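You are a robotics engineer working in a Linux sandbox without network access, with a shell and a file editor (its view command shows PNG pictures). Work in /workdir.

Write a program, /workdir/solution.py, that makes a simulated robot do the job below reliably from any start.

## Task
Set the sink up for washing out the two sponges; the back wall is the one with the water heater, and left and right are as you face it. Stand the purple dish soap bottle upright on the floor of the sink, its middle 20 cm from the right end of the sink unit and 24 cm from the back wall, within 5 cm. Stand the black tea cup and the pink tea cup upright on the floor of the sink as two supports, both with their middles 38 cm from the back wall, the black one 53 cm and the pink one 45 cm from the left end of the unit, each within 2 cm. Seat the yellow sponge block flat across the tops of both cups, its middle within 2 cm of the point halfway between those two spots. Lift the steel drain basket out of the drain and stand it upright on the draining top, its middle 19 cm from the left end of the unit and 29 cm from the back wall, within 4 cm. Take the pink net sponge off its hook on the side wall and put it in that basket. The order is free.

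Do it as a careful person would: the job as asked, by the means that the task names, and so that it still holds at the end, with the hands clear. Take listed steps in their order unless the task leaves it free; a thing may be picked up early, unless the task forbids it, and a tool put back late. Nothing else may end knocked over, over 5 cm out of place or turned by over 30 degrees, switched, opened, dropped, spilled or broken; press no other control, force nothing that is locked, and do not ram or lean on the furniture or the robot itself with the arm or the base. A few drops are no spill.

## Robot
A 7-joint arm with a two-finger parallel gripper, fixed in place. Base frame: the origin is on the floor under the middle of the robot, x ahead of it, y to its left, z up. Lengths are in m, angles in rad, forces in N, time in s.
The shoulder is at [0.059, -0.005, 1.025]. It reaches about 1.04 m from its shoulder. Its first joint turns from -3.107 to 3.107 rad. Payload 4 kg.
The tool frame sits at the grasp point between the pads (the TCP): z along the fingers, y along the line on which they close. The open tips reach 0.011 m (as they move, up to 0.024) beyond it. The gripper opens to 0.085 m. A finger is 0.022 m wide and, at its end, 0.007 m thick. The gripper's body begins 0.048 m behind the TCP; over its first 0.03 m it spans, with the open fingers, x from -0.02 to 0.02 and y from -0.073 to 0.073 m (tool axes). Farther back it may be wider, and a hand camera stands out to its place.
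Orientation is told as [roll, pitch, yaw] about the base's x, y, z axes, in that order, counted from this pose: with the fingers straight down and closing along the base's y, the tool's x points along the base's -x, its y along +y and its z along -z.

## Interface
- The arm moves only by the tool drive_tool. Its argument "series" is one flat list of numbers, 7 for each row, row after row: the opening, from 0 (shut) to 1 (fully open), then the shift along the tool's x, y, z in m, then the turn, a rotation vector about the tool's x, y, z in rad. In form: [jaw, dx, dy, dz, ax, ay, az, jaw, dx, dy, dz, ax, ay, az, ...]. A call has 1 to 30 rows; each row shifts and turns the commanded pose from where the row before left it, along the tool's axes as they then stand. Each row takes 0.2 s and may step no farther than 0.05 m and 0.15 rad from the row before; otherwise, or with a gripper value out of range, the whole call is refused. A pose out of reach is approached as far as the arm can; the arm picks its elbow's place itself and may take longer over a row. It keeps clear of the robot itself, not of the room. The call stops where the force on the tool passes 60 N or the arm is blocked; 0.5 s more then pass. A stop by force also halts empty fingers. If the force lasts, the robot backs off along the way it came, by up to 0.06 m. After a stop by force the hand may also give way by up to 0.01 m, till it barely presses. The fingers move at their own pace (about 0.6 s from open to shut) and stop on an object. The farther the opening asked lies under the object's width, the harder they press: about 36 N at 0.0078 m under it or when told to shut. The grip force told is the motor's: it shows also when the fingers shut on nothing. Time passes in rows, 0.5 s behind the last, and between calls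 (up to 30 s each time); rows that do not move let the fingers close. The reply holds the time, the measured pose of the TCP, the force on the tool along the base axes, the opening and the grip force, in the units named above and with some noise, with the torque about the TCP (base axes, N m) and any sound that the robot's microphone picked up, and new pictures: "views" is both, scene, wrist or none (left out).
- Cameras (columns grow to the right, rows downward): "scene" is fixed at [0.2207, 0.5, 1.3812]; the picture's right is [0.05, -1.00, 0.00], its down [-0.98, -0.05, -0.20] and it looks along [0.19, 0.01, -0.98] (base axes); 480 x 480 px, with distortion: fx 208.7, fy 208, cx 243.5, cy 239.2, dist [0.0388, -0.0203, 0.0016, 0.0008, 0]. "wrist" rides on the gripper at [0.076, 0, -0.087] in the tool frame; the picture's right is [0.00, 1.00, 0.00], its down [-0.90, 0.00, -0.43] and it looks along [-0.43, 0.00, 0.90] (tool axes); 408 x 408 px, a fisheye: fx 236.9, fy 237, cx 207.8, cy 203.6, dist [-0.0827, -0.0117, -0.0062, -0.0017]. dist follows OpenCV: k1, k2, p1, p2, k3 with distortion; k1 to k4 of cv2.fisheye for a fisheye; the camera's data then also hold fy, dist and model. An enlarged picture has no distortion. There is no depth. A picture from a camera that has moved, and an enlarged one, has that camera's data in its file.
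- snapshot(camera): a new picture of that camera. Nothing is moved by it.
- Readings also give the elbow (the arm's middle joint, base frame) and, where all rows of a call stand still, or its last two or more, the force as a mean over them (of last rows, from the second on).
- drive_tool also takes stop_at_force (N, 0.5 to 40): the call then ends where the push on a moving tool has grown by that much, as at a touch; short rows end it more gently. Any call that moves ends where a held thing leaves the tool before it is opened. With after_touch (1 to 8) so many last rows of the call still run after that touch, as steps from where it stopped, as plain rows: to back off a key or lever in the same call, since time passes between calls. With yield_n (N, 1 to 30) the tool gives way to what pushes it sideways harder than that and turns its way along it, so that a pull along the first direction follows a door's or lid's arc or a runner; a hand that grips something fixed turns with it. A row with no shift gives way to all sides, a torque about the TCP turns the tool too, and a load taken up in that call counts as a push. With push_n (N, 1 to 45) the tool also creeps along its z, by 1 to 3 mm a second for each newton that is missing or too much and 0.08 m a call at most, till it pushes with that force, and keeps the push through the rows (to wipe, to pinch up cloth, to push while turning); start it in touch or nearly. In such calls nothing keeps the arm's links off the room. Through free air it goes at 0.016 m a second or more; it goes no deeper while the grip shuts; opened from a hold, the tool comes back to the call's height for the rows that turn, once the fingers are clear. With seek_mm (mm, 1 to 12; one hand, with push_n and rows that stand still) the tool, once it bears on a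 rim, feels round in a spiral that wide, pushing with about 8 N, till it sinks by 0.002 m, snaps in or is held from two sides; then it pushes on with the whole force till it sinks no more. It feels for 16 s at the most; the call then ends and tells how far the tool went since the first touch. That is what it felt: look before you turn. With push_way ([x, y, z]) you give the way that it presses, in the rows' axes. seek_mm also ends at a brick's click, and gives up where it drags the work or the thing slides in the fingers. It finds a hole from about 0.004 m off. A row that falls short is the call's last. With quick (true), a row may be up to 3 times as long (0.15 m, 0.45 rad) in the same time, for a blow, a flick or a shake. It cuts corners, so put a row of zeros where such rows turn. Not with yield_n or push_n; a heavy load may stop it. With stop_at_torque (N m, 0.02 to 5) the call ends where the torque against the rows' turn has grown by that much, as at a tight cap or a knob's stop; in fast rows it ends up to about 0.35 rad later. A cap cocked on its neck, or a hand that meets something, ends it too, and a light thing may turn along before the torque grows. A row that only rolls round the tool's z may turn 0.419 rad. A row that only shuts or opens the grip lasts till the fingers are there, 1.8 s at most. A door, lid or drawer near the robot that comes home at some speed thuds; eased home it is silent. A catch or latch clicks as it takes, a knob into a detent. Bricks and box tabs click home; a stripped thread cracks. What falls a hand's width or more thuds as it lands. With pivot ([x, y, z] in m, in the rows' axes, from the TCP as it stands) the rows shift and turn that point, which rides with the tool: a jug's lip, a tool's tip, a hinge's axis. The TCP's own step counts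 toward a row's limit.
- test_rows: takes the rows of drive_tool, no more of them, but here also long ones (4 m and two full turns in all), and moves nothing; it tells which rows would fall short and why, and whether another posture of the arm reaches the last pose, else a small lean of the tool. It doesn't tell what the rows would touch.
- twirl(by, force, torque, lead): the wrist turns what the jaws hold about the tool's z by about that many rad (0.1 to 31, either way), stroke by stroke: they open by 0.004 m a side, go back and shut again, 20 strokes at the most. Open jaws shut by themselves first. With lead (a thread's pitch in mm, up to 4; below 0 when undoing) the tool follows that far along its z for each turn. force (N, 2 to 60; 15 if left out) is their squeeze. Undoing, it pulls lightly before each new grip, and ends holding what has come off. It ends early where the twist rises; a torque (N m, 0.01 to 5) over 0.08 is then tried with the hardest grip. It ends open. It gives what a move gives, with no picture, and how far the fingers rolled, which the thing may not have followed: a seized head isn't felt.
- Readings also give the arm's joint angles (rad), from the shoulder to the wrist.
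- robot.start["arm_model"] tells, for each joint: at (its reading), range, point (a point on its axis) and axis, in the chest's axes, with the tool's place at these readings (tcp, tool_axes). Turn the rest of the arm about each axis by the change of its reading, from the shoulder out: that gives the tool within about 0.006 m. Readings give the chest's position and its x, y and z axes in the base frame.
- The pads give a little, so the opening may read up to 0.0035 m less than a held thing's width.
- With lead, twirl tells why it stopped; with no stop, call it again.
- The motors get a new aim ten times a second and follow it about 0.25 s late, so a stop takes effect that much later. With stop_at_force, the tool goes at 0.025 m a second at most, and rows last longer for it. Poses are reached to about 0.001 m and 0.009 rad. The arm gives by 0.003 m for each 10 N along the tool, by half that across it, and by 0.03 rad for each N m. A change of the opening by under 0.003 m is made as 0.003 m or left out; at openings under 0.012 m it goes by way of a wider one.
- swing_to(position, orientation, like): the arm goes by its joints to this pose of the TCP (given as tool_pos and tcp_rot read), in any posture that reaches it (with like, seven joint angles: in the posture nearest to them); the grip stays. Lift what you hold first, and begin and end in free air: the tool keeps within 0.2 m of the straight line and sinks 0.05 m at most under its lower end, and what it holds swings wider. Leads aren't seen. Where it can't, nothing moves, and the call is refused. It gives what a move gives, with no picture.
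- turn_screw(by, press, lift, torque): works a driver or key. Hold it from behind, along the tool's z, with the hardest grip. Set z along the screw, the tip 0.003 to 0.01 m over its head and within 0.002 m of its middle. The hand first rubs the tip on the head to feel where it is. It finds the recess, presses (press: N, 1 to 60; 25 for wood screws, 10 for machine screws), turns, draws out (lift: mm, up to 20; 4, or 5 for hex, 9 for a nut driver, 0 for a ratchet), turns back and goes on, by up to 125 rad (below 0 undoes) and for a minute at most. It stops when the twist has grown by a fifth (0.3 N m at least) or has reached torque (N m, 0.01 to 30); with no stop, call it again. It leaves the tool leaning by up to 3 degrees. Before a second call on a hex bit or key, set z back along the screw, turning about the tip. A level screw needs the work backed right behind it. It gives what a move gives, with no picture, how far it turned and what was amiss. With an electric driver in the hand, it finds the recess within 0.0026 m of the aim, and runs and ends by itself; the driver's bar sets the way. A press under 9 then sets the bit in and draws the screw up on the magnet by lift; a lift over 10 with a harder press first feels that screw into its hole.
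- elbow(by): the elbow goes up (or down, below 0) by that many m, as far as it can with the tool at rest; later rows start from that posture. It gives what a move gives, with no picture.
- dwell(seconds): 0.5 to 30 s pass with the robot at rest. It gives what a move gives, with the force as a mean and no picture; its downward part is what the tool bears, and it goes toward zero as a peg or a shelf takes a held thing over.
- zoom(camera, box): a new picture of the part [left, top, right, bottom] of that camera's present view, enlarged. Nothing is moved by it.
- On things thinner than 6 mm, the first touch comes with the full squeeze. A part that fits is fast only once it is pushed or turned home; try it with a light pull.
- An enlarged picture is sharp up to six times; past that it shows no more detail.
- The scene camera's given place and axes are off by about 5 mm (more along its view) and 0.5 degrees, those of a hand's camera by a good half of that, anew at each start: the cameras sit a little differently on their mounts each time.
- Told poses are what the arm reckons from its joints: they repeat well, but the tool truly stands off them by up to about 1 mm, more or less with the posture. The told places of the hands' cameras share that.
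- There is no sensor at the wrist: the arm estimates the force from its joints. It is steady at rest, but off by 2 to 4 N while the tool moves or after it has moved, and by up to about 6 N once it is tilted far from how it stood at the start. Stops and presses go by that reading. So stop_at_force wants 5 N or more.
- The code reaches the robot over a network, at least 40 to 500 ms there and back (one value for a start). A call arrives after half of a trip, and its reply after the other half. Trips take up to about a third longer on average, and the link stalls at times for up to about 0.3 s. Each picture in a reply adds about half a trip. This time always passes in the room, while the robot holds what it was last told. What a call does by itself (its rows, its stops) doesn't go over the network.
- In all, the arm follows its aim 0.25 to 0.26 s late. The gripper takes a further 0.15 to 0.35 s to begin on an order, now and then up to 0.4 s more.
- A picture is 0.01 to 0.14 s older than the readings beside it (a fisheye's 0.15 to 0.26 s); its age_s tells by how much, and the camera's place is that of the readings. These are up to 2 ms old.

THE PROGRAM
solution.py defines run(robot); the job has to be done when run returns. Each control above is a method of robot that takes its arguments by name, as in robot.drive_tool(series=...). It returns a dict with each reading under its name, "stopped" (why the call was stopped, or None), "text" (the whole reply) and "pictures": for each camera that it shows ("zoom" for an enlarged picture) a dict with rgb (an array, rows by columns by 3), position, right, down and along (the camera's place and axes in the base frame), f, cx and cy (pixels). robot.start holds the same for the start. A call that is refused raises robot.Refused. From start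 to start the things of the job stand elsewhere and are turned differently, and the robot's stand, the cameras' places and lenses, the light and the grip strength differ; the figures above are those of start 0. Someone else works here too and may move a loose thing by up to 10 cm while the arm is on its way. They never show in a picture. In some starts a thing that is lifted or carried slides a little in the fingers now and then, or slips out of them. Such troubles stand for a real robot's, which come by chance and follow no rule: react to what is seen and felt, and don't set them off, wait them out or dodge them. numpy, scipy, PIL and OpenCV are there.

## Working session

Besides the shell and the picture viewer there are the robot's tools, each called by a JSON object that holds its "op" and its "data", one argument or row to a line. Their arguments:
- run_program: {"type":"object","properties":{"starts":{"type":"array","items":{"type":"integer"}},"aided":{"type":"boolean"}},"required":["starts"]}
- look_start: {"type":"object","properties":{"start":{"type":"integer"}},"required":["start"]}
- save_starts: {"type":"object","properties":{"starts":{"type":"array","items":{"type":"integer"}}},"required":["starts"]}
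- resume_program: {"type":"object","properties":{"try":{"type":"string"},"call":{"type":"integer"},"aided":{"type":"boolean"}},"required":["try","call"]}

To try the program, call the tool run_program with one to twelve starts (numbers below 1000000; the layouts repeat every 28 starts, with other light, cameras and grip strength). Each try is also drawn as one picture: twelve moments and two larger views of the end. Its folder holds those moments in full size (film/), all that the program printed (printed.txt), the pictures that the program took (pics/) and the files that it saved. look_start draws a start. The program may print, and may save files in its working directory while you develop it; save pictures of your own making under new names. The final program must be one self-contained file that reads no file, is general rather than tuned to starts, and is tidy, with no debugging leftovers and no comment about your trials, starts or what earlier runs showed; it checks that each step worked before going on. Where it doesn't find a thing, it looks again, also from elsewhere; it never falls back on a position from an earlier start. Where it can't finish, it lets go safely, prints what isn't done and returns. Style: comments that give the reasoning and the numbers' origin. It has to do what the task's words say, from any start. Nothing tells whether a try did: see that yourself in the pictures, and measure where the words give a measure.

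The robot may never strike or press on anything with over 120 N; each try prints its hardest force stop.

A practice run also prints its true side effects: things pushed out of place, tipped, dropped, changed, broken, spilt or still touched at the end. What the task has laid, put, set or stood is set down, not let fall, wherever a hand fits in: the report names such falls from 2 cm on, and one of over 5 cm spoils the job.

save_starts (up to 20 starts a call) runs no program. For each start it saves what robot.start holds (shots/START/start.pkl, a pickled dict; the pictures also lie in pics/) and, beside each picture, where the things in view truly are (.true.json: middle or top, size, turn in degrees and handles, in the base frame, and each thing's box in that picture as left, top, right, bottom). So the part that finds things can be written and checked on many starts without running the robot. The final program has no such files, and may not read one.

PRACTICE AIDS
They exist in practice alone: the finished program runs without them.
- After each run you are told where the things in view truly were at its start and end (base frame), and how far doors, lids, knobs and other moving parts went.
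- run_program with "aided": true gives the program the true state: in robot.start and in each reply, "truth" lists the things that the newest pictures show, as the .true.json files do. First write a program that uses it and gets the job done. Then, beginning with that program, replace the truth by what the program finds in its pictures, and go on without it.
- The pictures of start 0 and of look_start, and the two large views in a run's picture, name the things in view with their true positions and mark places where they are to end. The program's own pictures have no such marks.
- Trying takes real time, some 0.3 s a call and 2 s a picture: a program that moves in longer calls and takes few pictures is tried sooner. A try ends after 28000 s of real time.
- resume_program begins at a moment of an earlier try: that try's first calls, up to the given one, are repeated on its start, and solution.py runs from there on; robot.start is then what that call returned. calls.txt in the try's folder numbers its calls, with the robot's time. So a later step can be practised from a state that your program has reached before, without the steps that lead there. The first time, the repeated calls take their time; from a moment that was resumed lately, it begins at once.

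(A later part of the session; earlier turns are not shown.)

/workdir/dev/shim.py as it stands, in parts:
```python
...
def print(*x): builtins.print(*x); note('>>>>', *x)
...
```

```bash
cd /workdir; ls -la solution.py; wc -l solution.py; python -c "import ast;ast.parse(open('solution.py').read());print('ok')"; ls runs | tail -15; ls runs/038_start71; for f in runs/038_start71/*.txt; do echo "== $f"; head -c 2500 $f; done
```

```text
-rw-r--r-- 1 agent agent 76966 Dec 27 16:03 solution.py
1568 solution.py
ok
037_start53
037_start54
037_start55
038_start56
038_start59
038_start61
038_start64
038_start66
038_start69
038_start71
038_start74
038_start76
038_start79
038_start81
038_start83
calls.txt
film
film.png
pics
printed.txt
solution.py
== runs/038_start71/calls.txt
1 8.2 s swing_to
2 11.3 s drive_tool
3 14.4 s drive_tool
4 14.6 s snapshot
5 16.2 s drive_tool
6 16.4 s snapshot
7 20.8 s drive_tool
8 20.9 s snapshot
9 25.5 s drive_tool
10 27.0 s elbow
11 29.5 s drive_tool
12 31.4 s elbow
13 33.9 s drive_tool
14 34.1 s snapshot
15 37.7 s drive_tool
16 40.2 s drive_tool
17 42.7 s drive_tool
18 45.2 s drive_tool
19 45.4 s snapshot
20 48.3 s drive_tool
21 48.5 s snapshot
22 51.5 s drive_tool
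23 51.7 s snapshot
24 54.7 s drive_tool
25 54.9 s snapshot
26 56.7 s drive_tool
27 58.4 s drive_tool
28 58.6 s snapshot
29 61.8 s drive_tool
30 64.3 s drive_tool
31 66.8 s drive_tool
32 68.0 s elbow
33 70.5 s drive_tool
34 73.2 s drive_tool
35 74.9 s drive_tool
36 75.1 s snapshot
37 76.2 s drive_tool
38 80.9 s drive_tool
39 83.2 s drive_tool
40 85.3 s drive_tool
41 85.5 s snapshot
42 88.7 s drive_tool
43 92.4 s drive_tool
44 92.6 s snapshot
45 96.0 s drive_tool
46 96.2 s snapshot
47 99.4 s drive_tool
48 99.6 s snapshot
49 102.2 s drive_tool
50 102.4 s snapshot
51 104.2 s drive_tool
52 105.9 s drive_tool
53 106.1 s snapshot
54 110.2 s drive_tool
55 112.0 s drive_tool
56 112.2 s snapshot
57 113.6 s drive_tool
58 118.1 s drive_tool
59 120.2 s drive_tool
60 122.1 s drive_tool
61 122.3 s snapshot
62 125.5 s drive_tool
63 128.0 s drive_tool
64 128.2 s snapshot
65 129.4 s drive_tool
66 131.1 s drive_tool
67 131.3 s snapshot
68 134.2 s drive_tool
69 134.4 s snapshot
70 137.6 s drive_tool
71 137.8 s snapshot
72 140.4 s drive_tool
73 140.6 s snapshot
74 142.5 s drive_tool
75 144.2 s drive_tool
76 144.4 s snapshot
77 147.3 s drive_tool
78 149.8 s drive_tool
79 152.4 s drive_tool
80 154.2 s drive_tool
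81 154.3 s snapshot
82 155.6 s drive_tool
83 162.3 s drive_tool
84 164.9 s drive_tool
85 167.0 s drive_tool
86 169.1 s drive_tool
87 169.3 s snapshot
88 172.9 s drive_tool
89 175.2 s drive_tool
90 177.5 s drive_tool
91 179.8 s drive_tool
92 182.1 s drive_tool
93 182.3 s snapshot
94 185.4 s drive_tool
95 185.6 s snapshot
96 188.9 s drive_tool
97 189.1 s snapshot
98 191.5 s drive_tool
99 191.7 s snapshot
100 195.1 s drive_tool
101 196.8 s drive_tool
102 197.0 s snapshot
103 200.5 s drive_tool
104 202.8 s drive_tool
105 205.1 s drive_tool
106 207.4 s drive_tool
107 209.1 s drive_tool
108 209.3 s snapshot
109 210.6 s drive_tool
110 215.5 s drive_tool
111 217.8 s drive_tool
112 219.7 s drive_tool
113 219.9 s snapshot
114 224.1 s drive_tool
115 227.8 s drive_tool
116 229.8 s elbow
117 230.0 s snapshot
118 232.6 s drive_tool
119 232.8 s snapshot
120 235.7 s == runs/038_start71/printed.txt
net sponge: did not feel the ground where it should be
All is in place.
```

View /workdir/runs/038_start71/film.png

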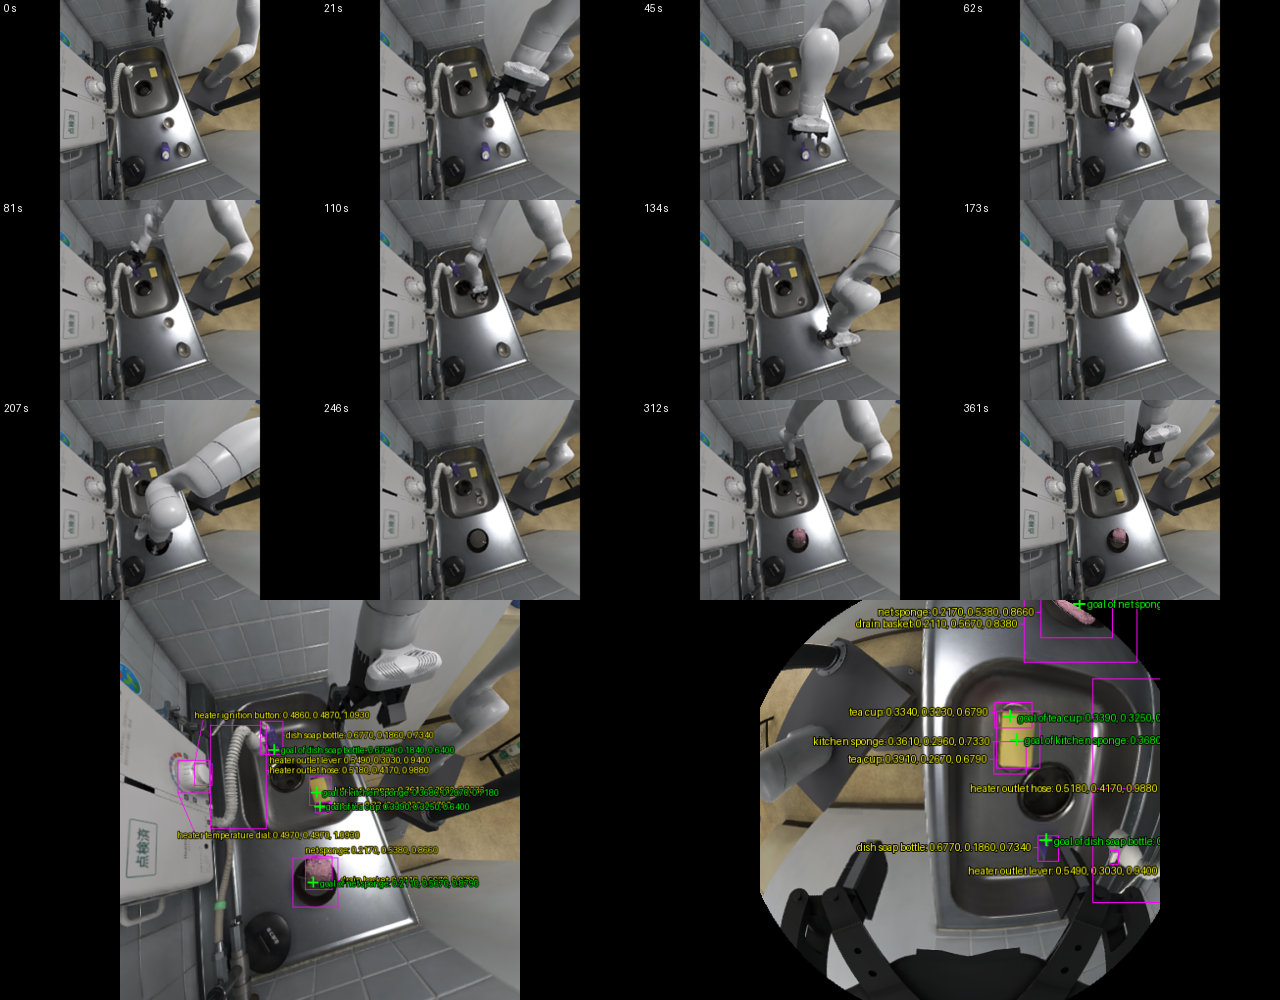

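View /workdir/runs/038_start83/film.png

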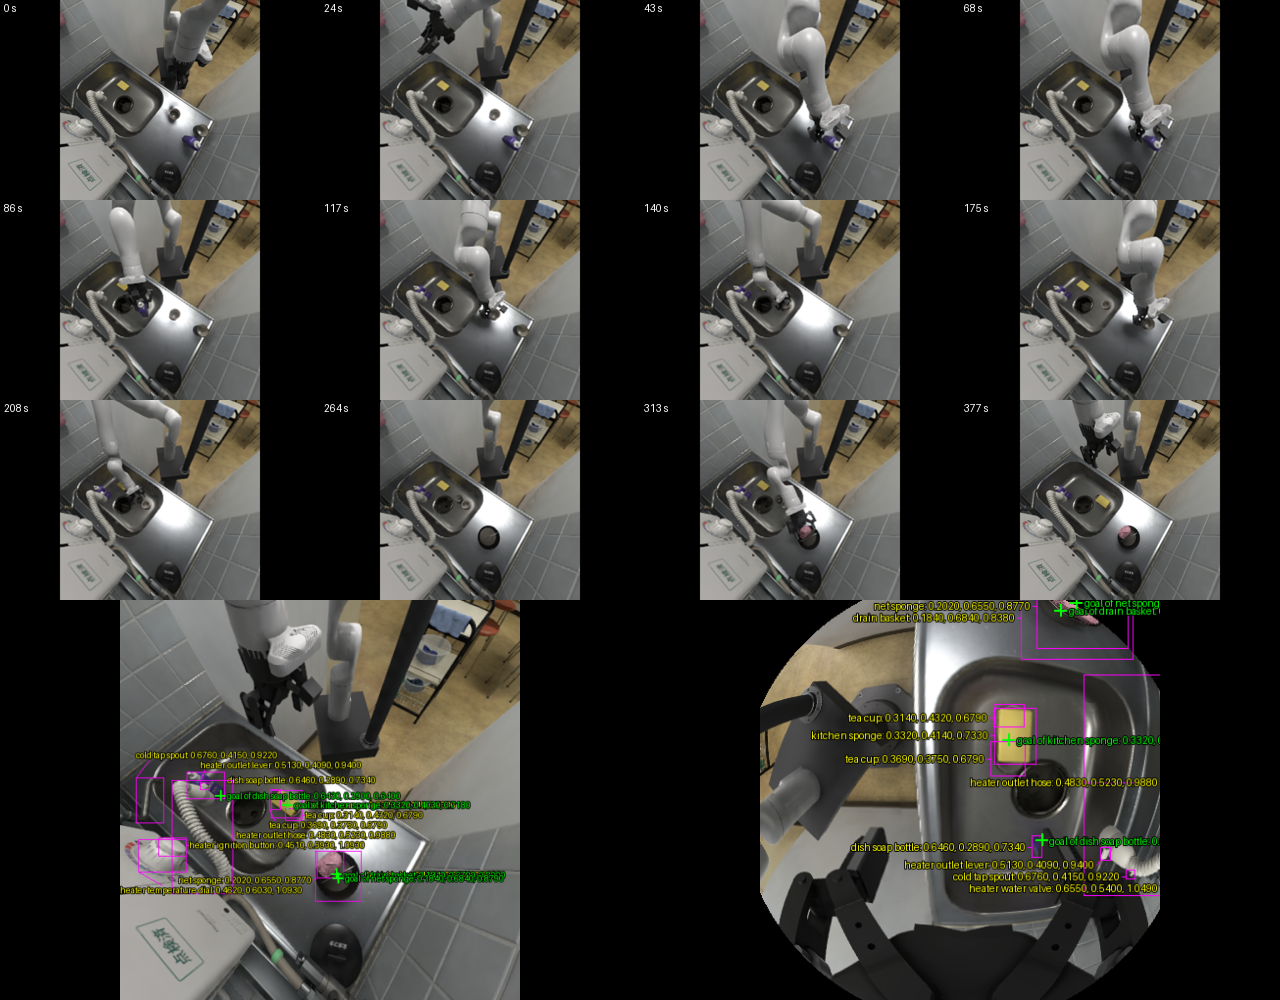

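```bash
cd /workdir; for d in runs/038_*; do cmp -s solution.py $d/solution.py && s=same || s=DIFFERENT; echo "$d $s: $(tr '\n' '|' < $d/printed.txt)"; done
python - <<'E'
from PIL import Image, ImageDraw
S=[56,59,61,64,66,69,74,76,79,81]
for k,part in enumerate((S[:4],S[4:7],S[7:])):
    im=Image.new('RGB',(1280,400*len(part)))
    for i,s in enumerate(part):
        f=Image.open(f'runs/038_start{s}/film.png').convert('RGB')
        im.paste(f.crop((0,600,1280,1000)),(0,400*i))
        ImageDraw.Draw(im).text((5,400*i+5),f'start {s}',fill='white')
    im.save(f'/tmp/end_views_{k}.png')
E
```

```text
runs/038_start56 same: yellow sponge: the arm fell short|All is in place.|
runs/038_start59 same: All is in place.|
runs/038_start61 same: soap bottle: it did not come up well, so it is gripped anew|All is in place.|
runs/038_start64 same: All is in place.|
runs/038_start66 same: All is in place.|
runs/038_start69 same: All is in place.|
runs/038_start71 same: net sponge: did not feel the ground where it should be|All is in place.|
runs/038_start74 same: All is in place.|
runs/038_start76 same: All is in place.|
runs/038_start79 same: All is in place.|
runs/038_start81 same: All is in place.|
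runs/038_start83 same: soap bottle: it did not come up well, so it is gripped anew|black cup: it slipped out of the fingers|All is in place.|
```

View /tmp/end_views_0.png

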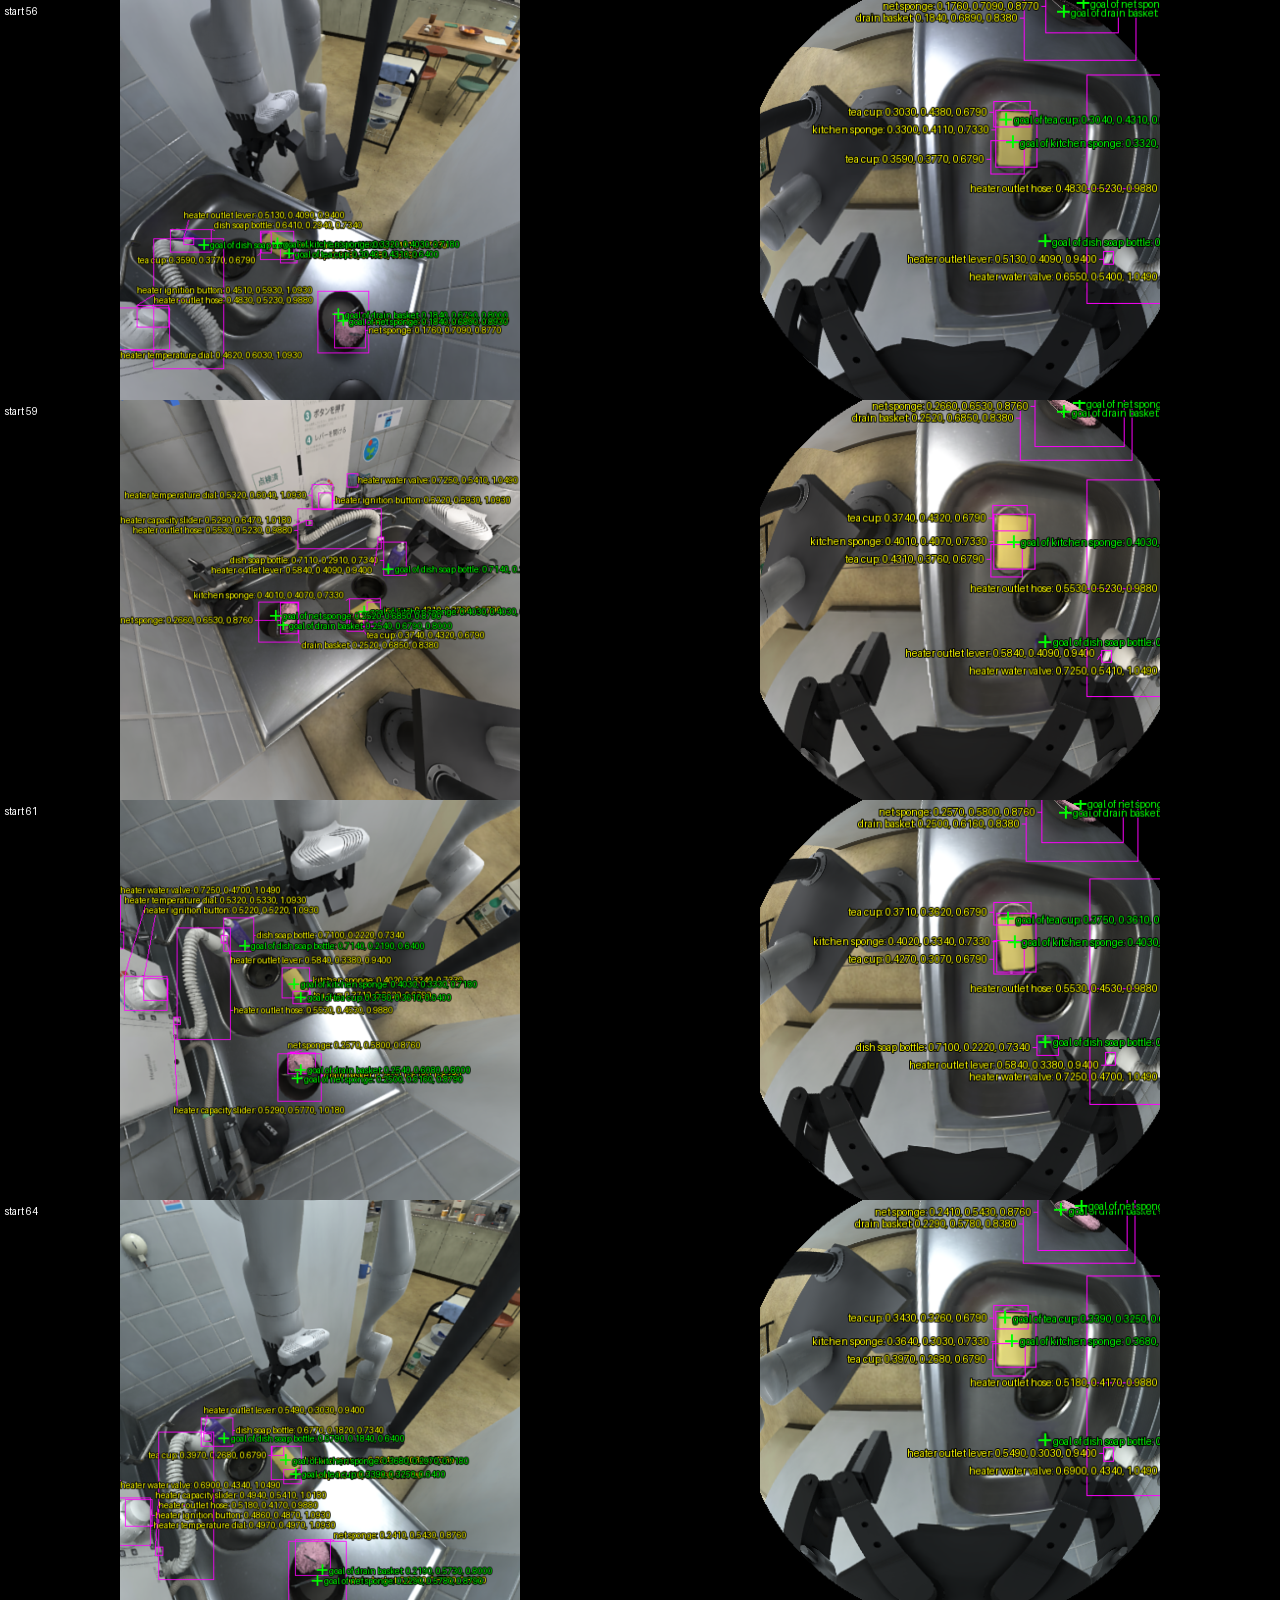

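View /tmp/end_views_1.png

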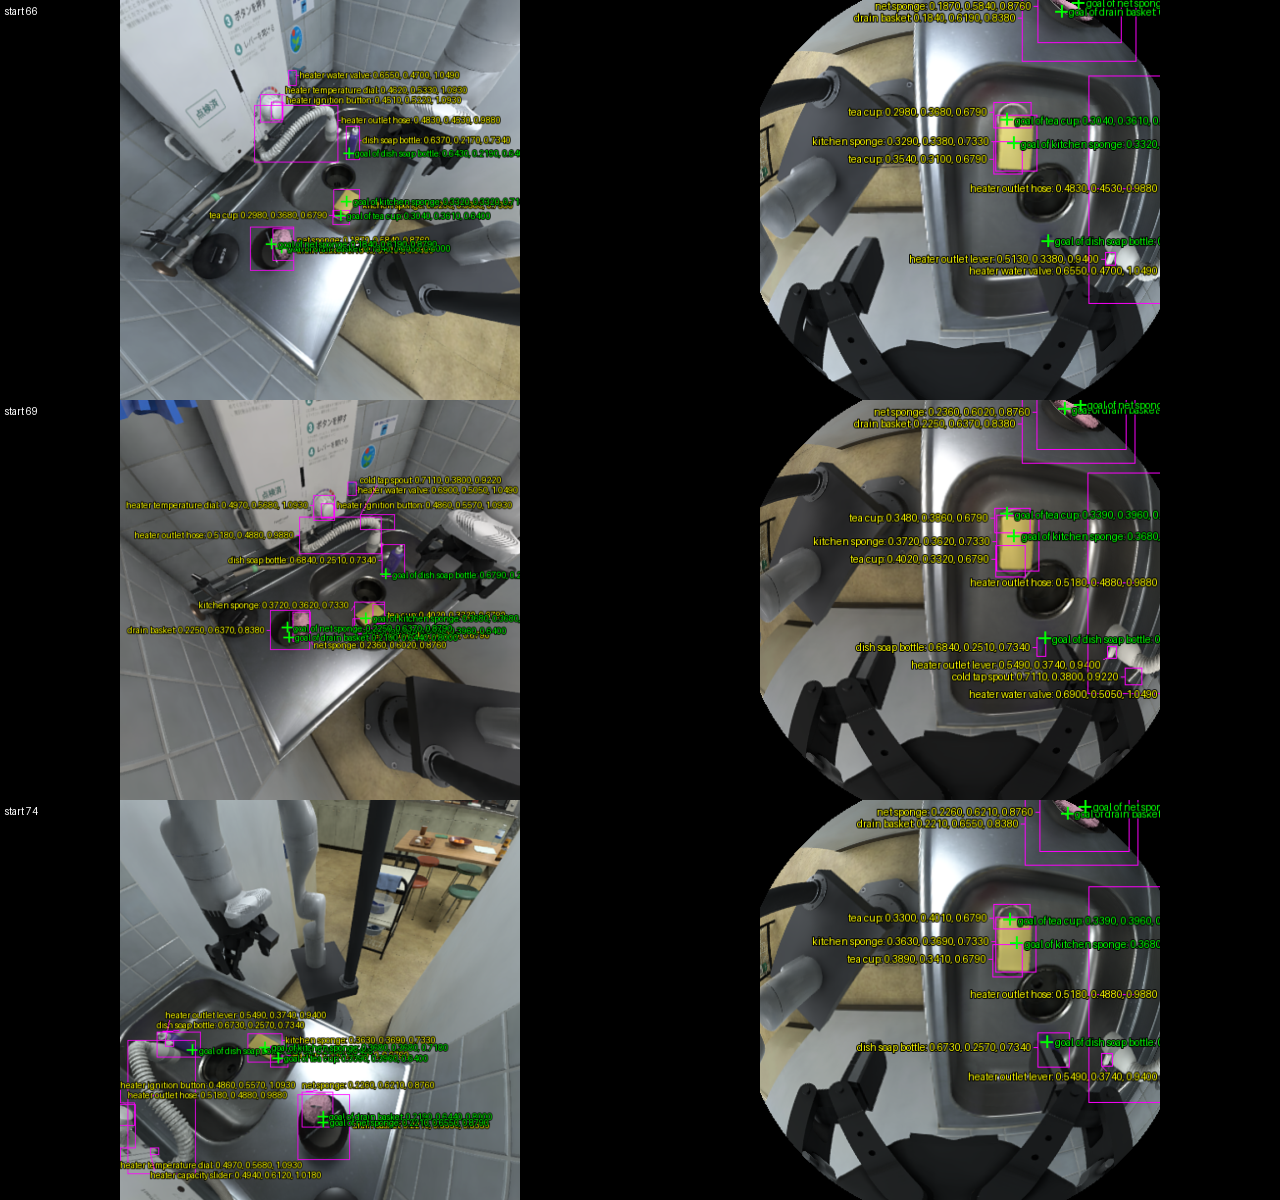

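View /tmp/end_views_2.png

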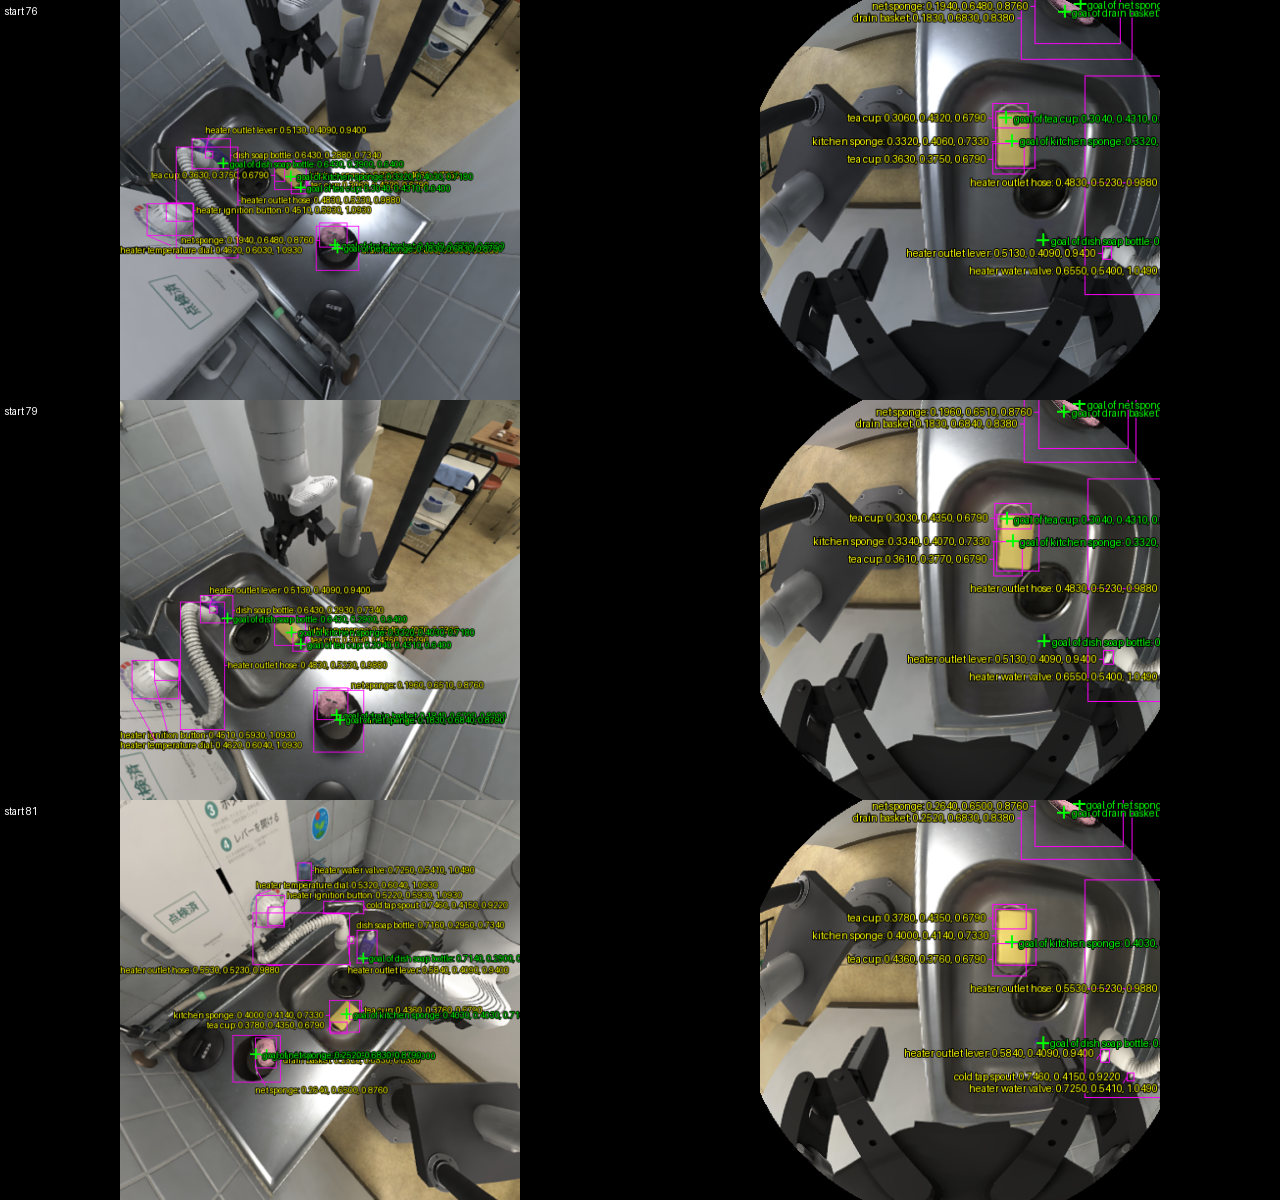

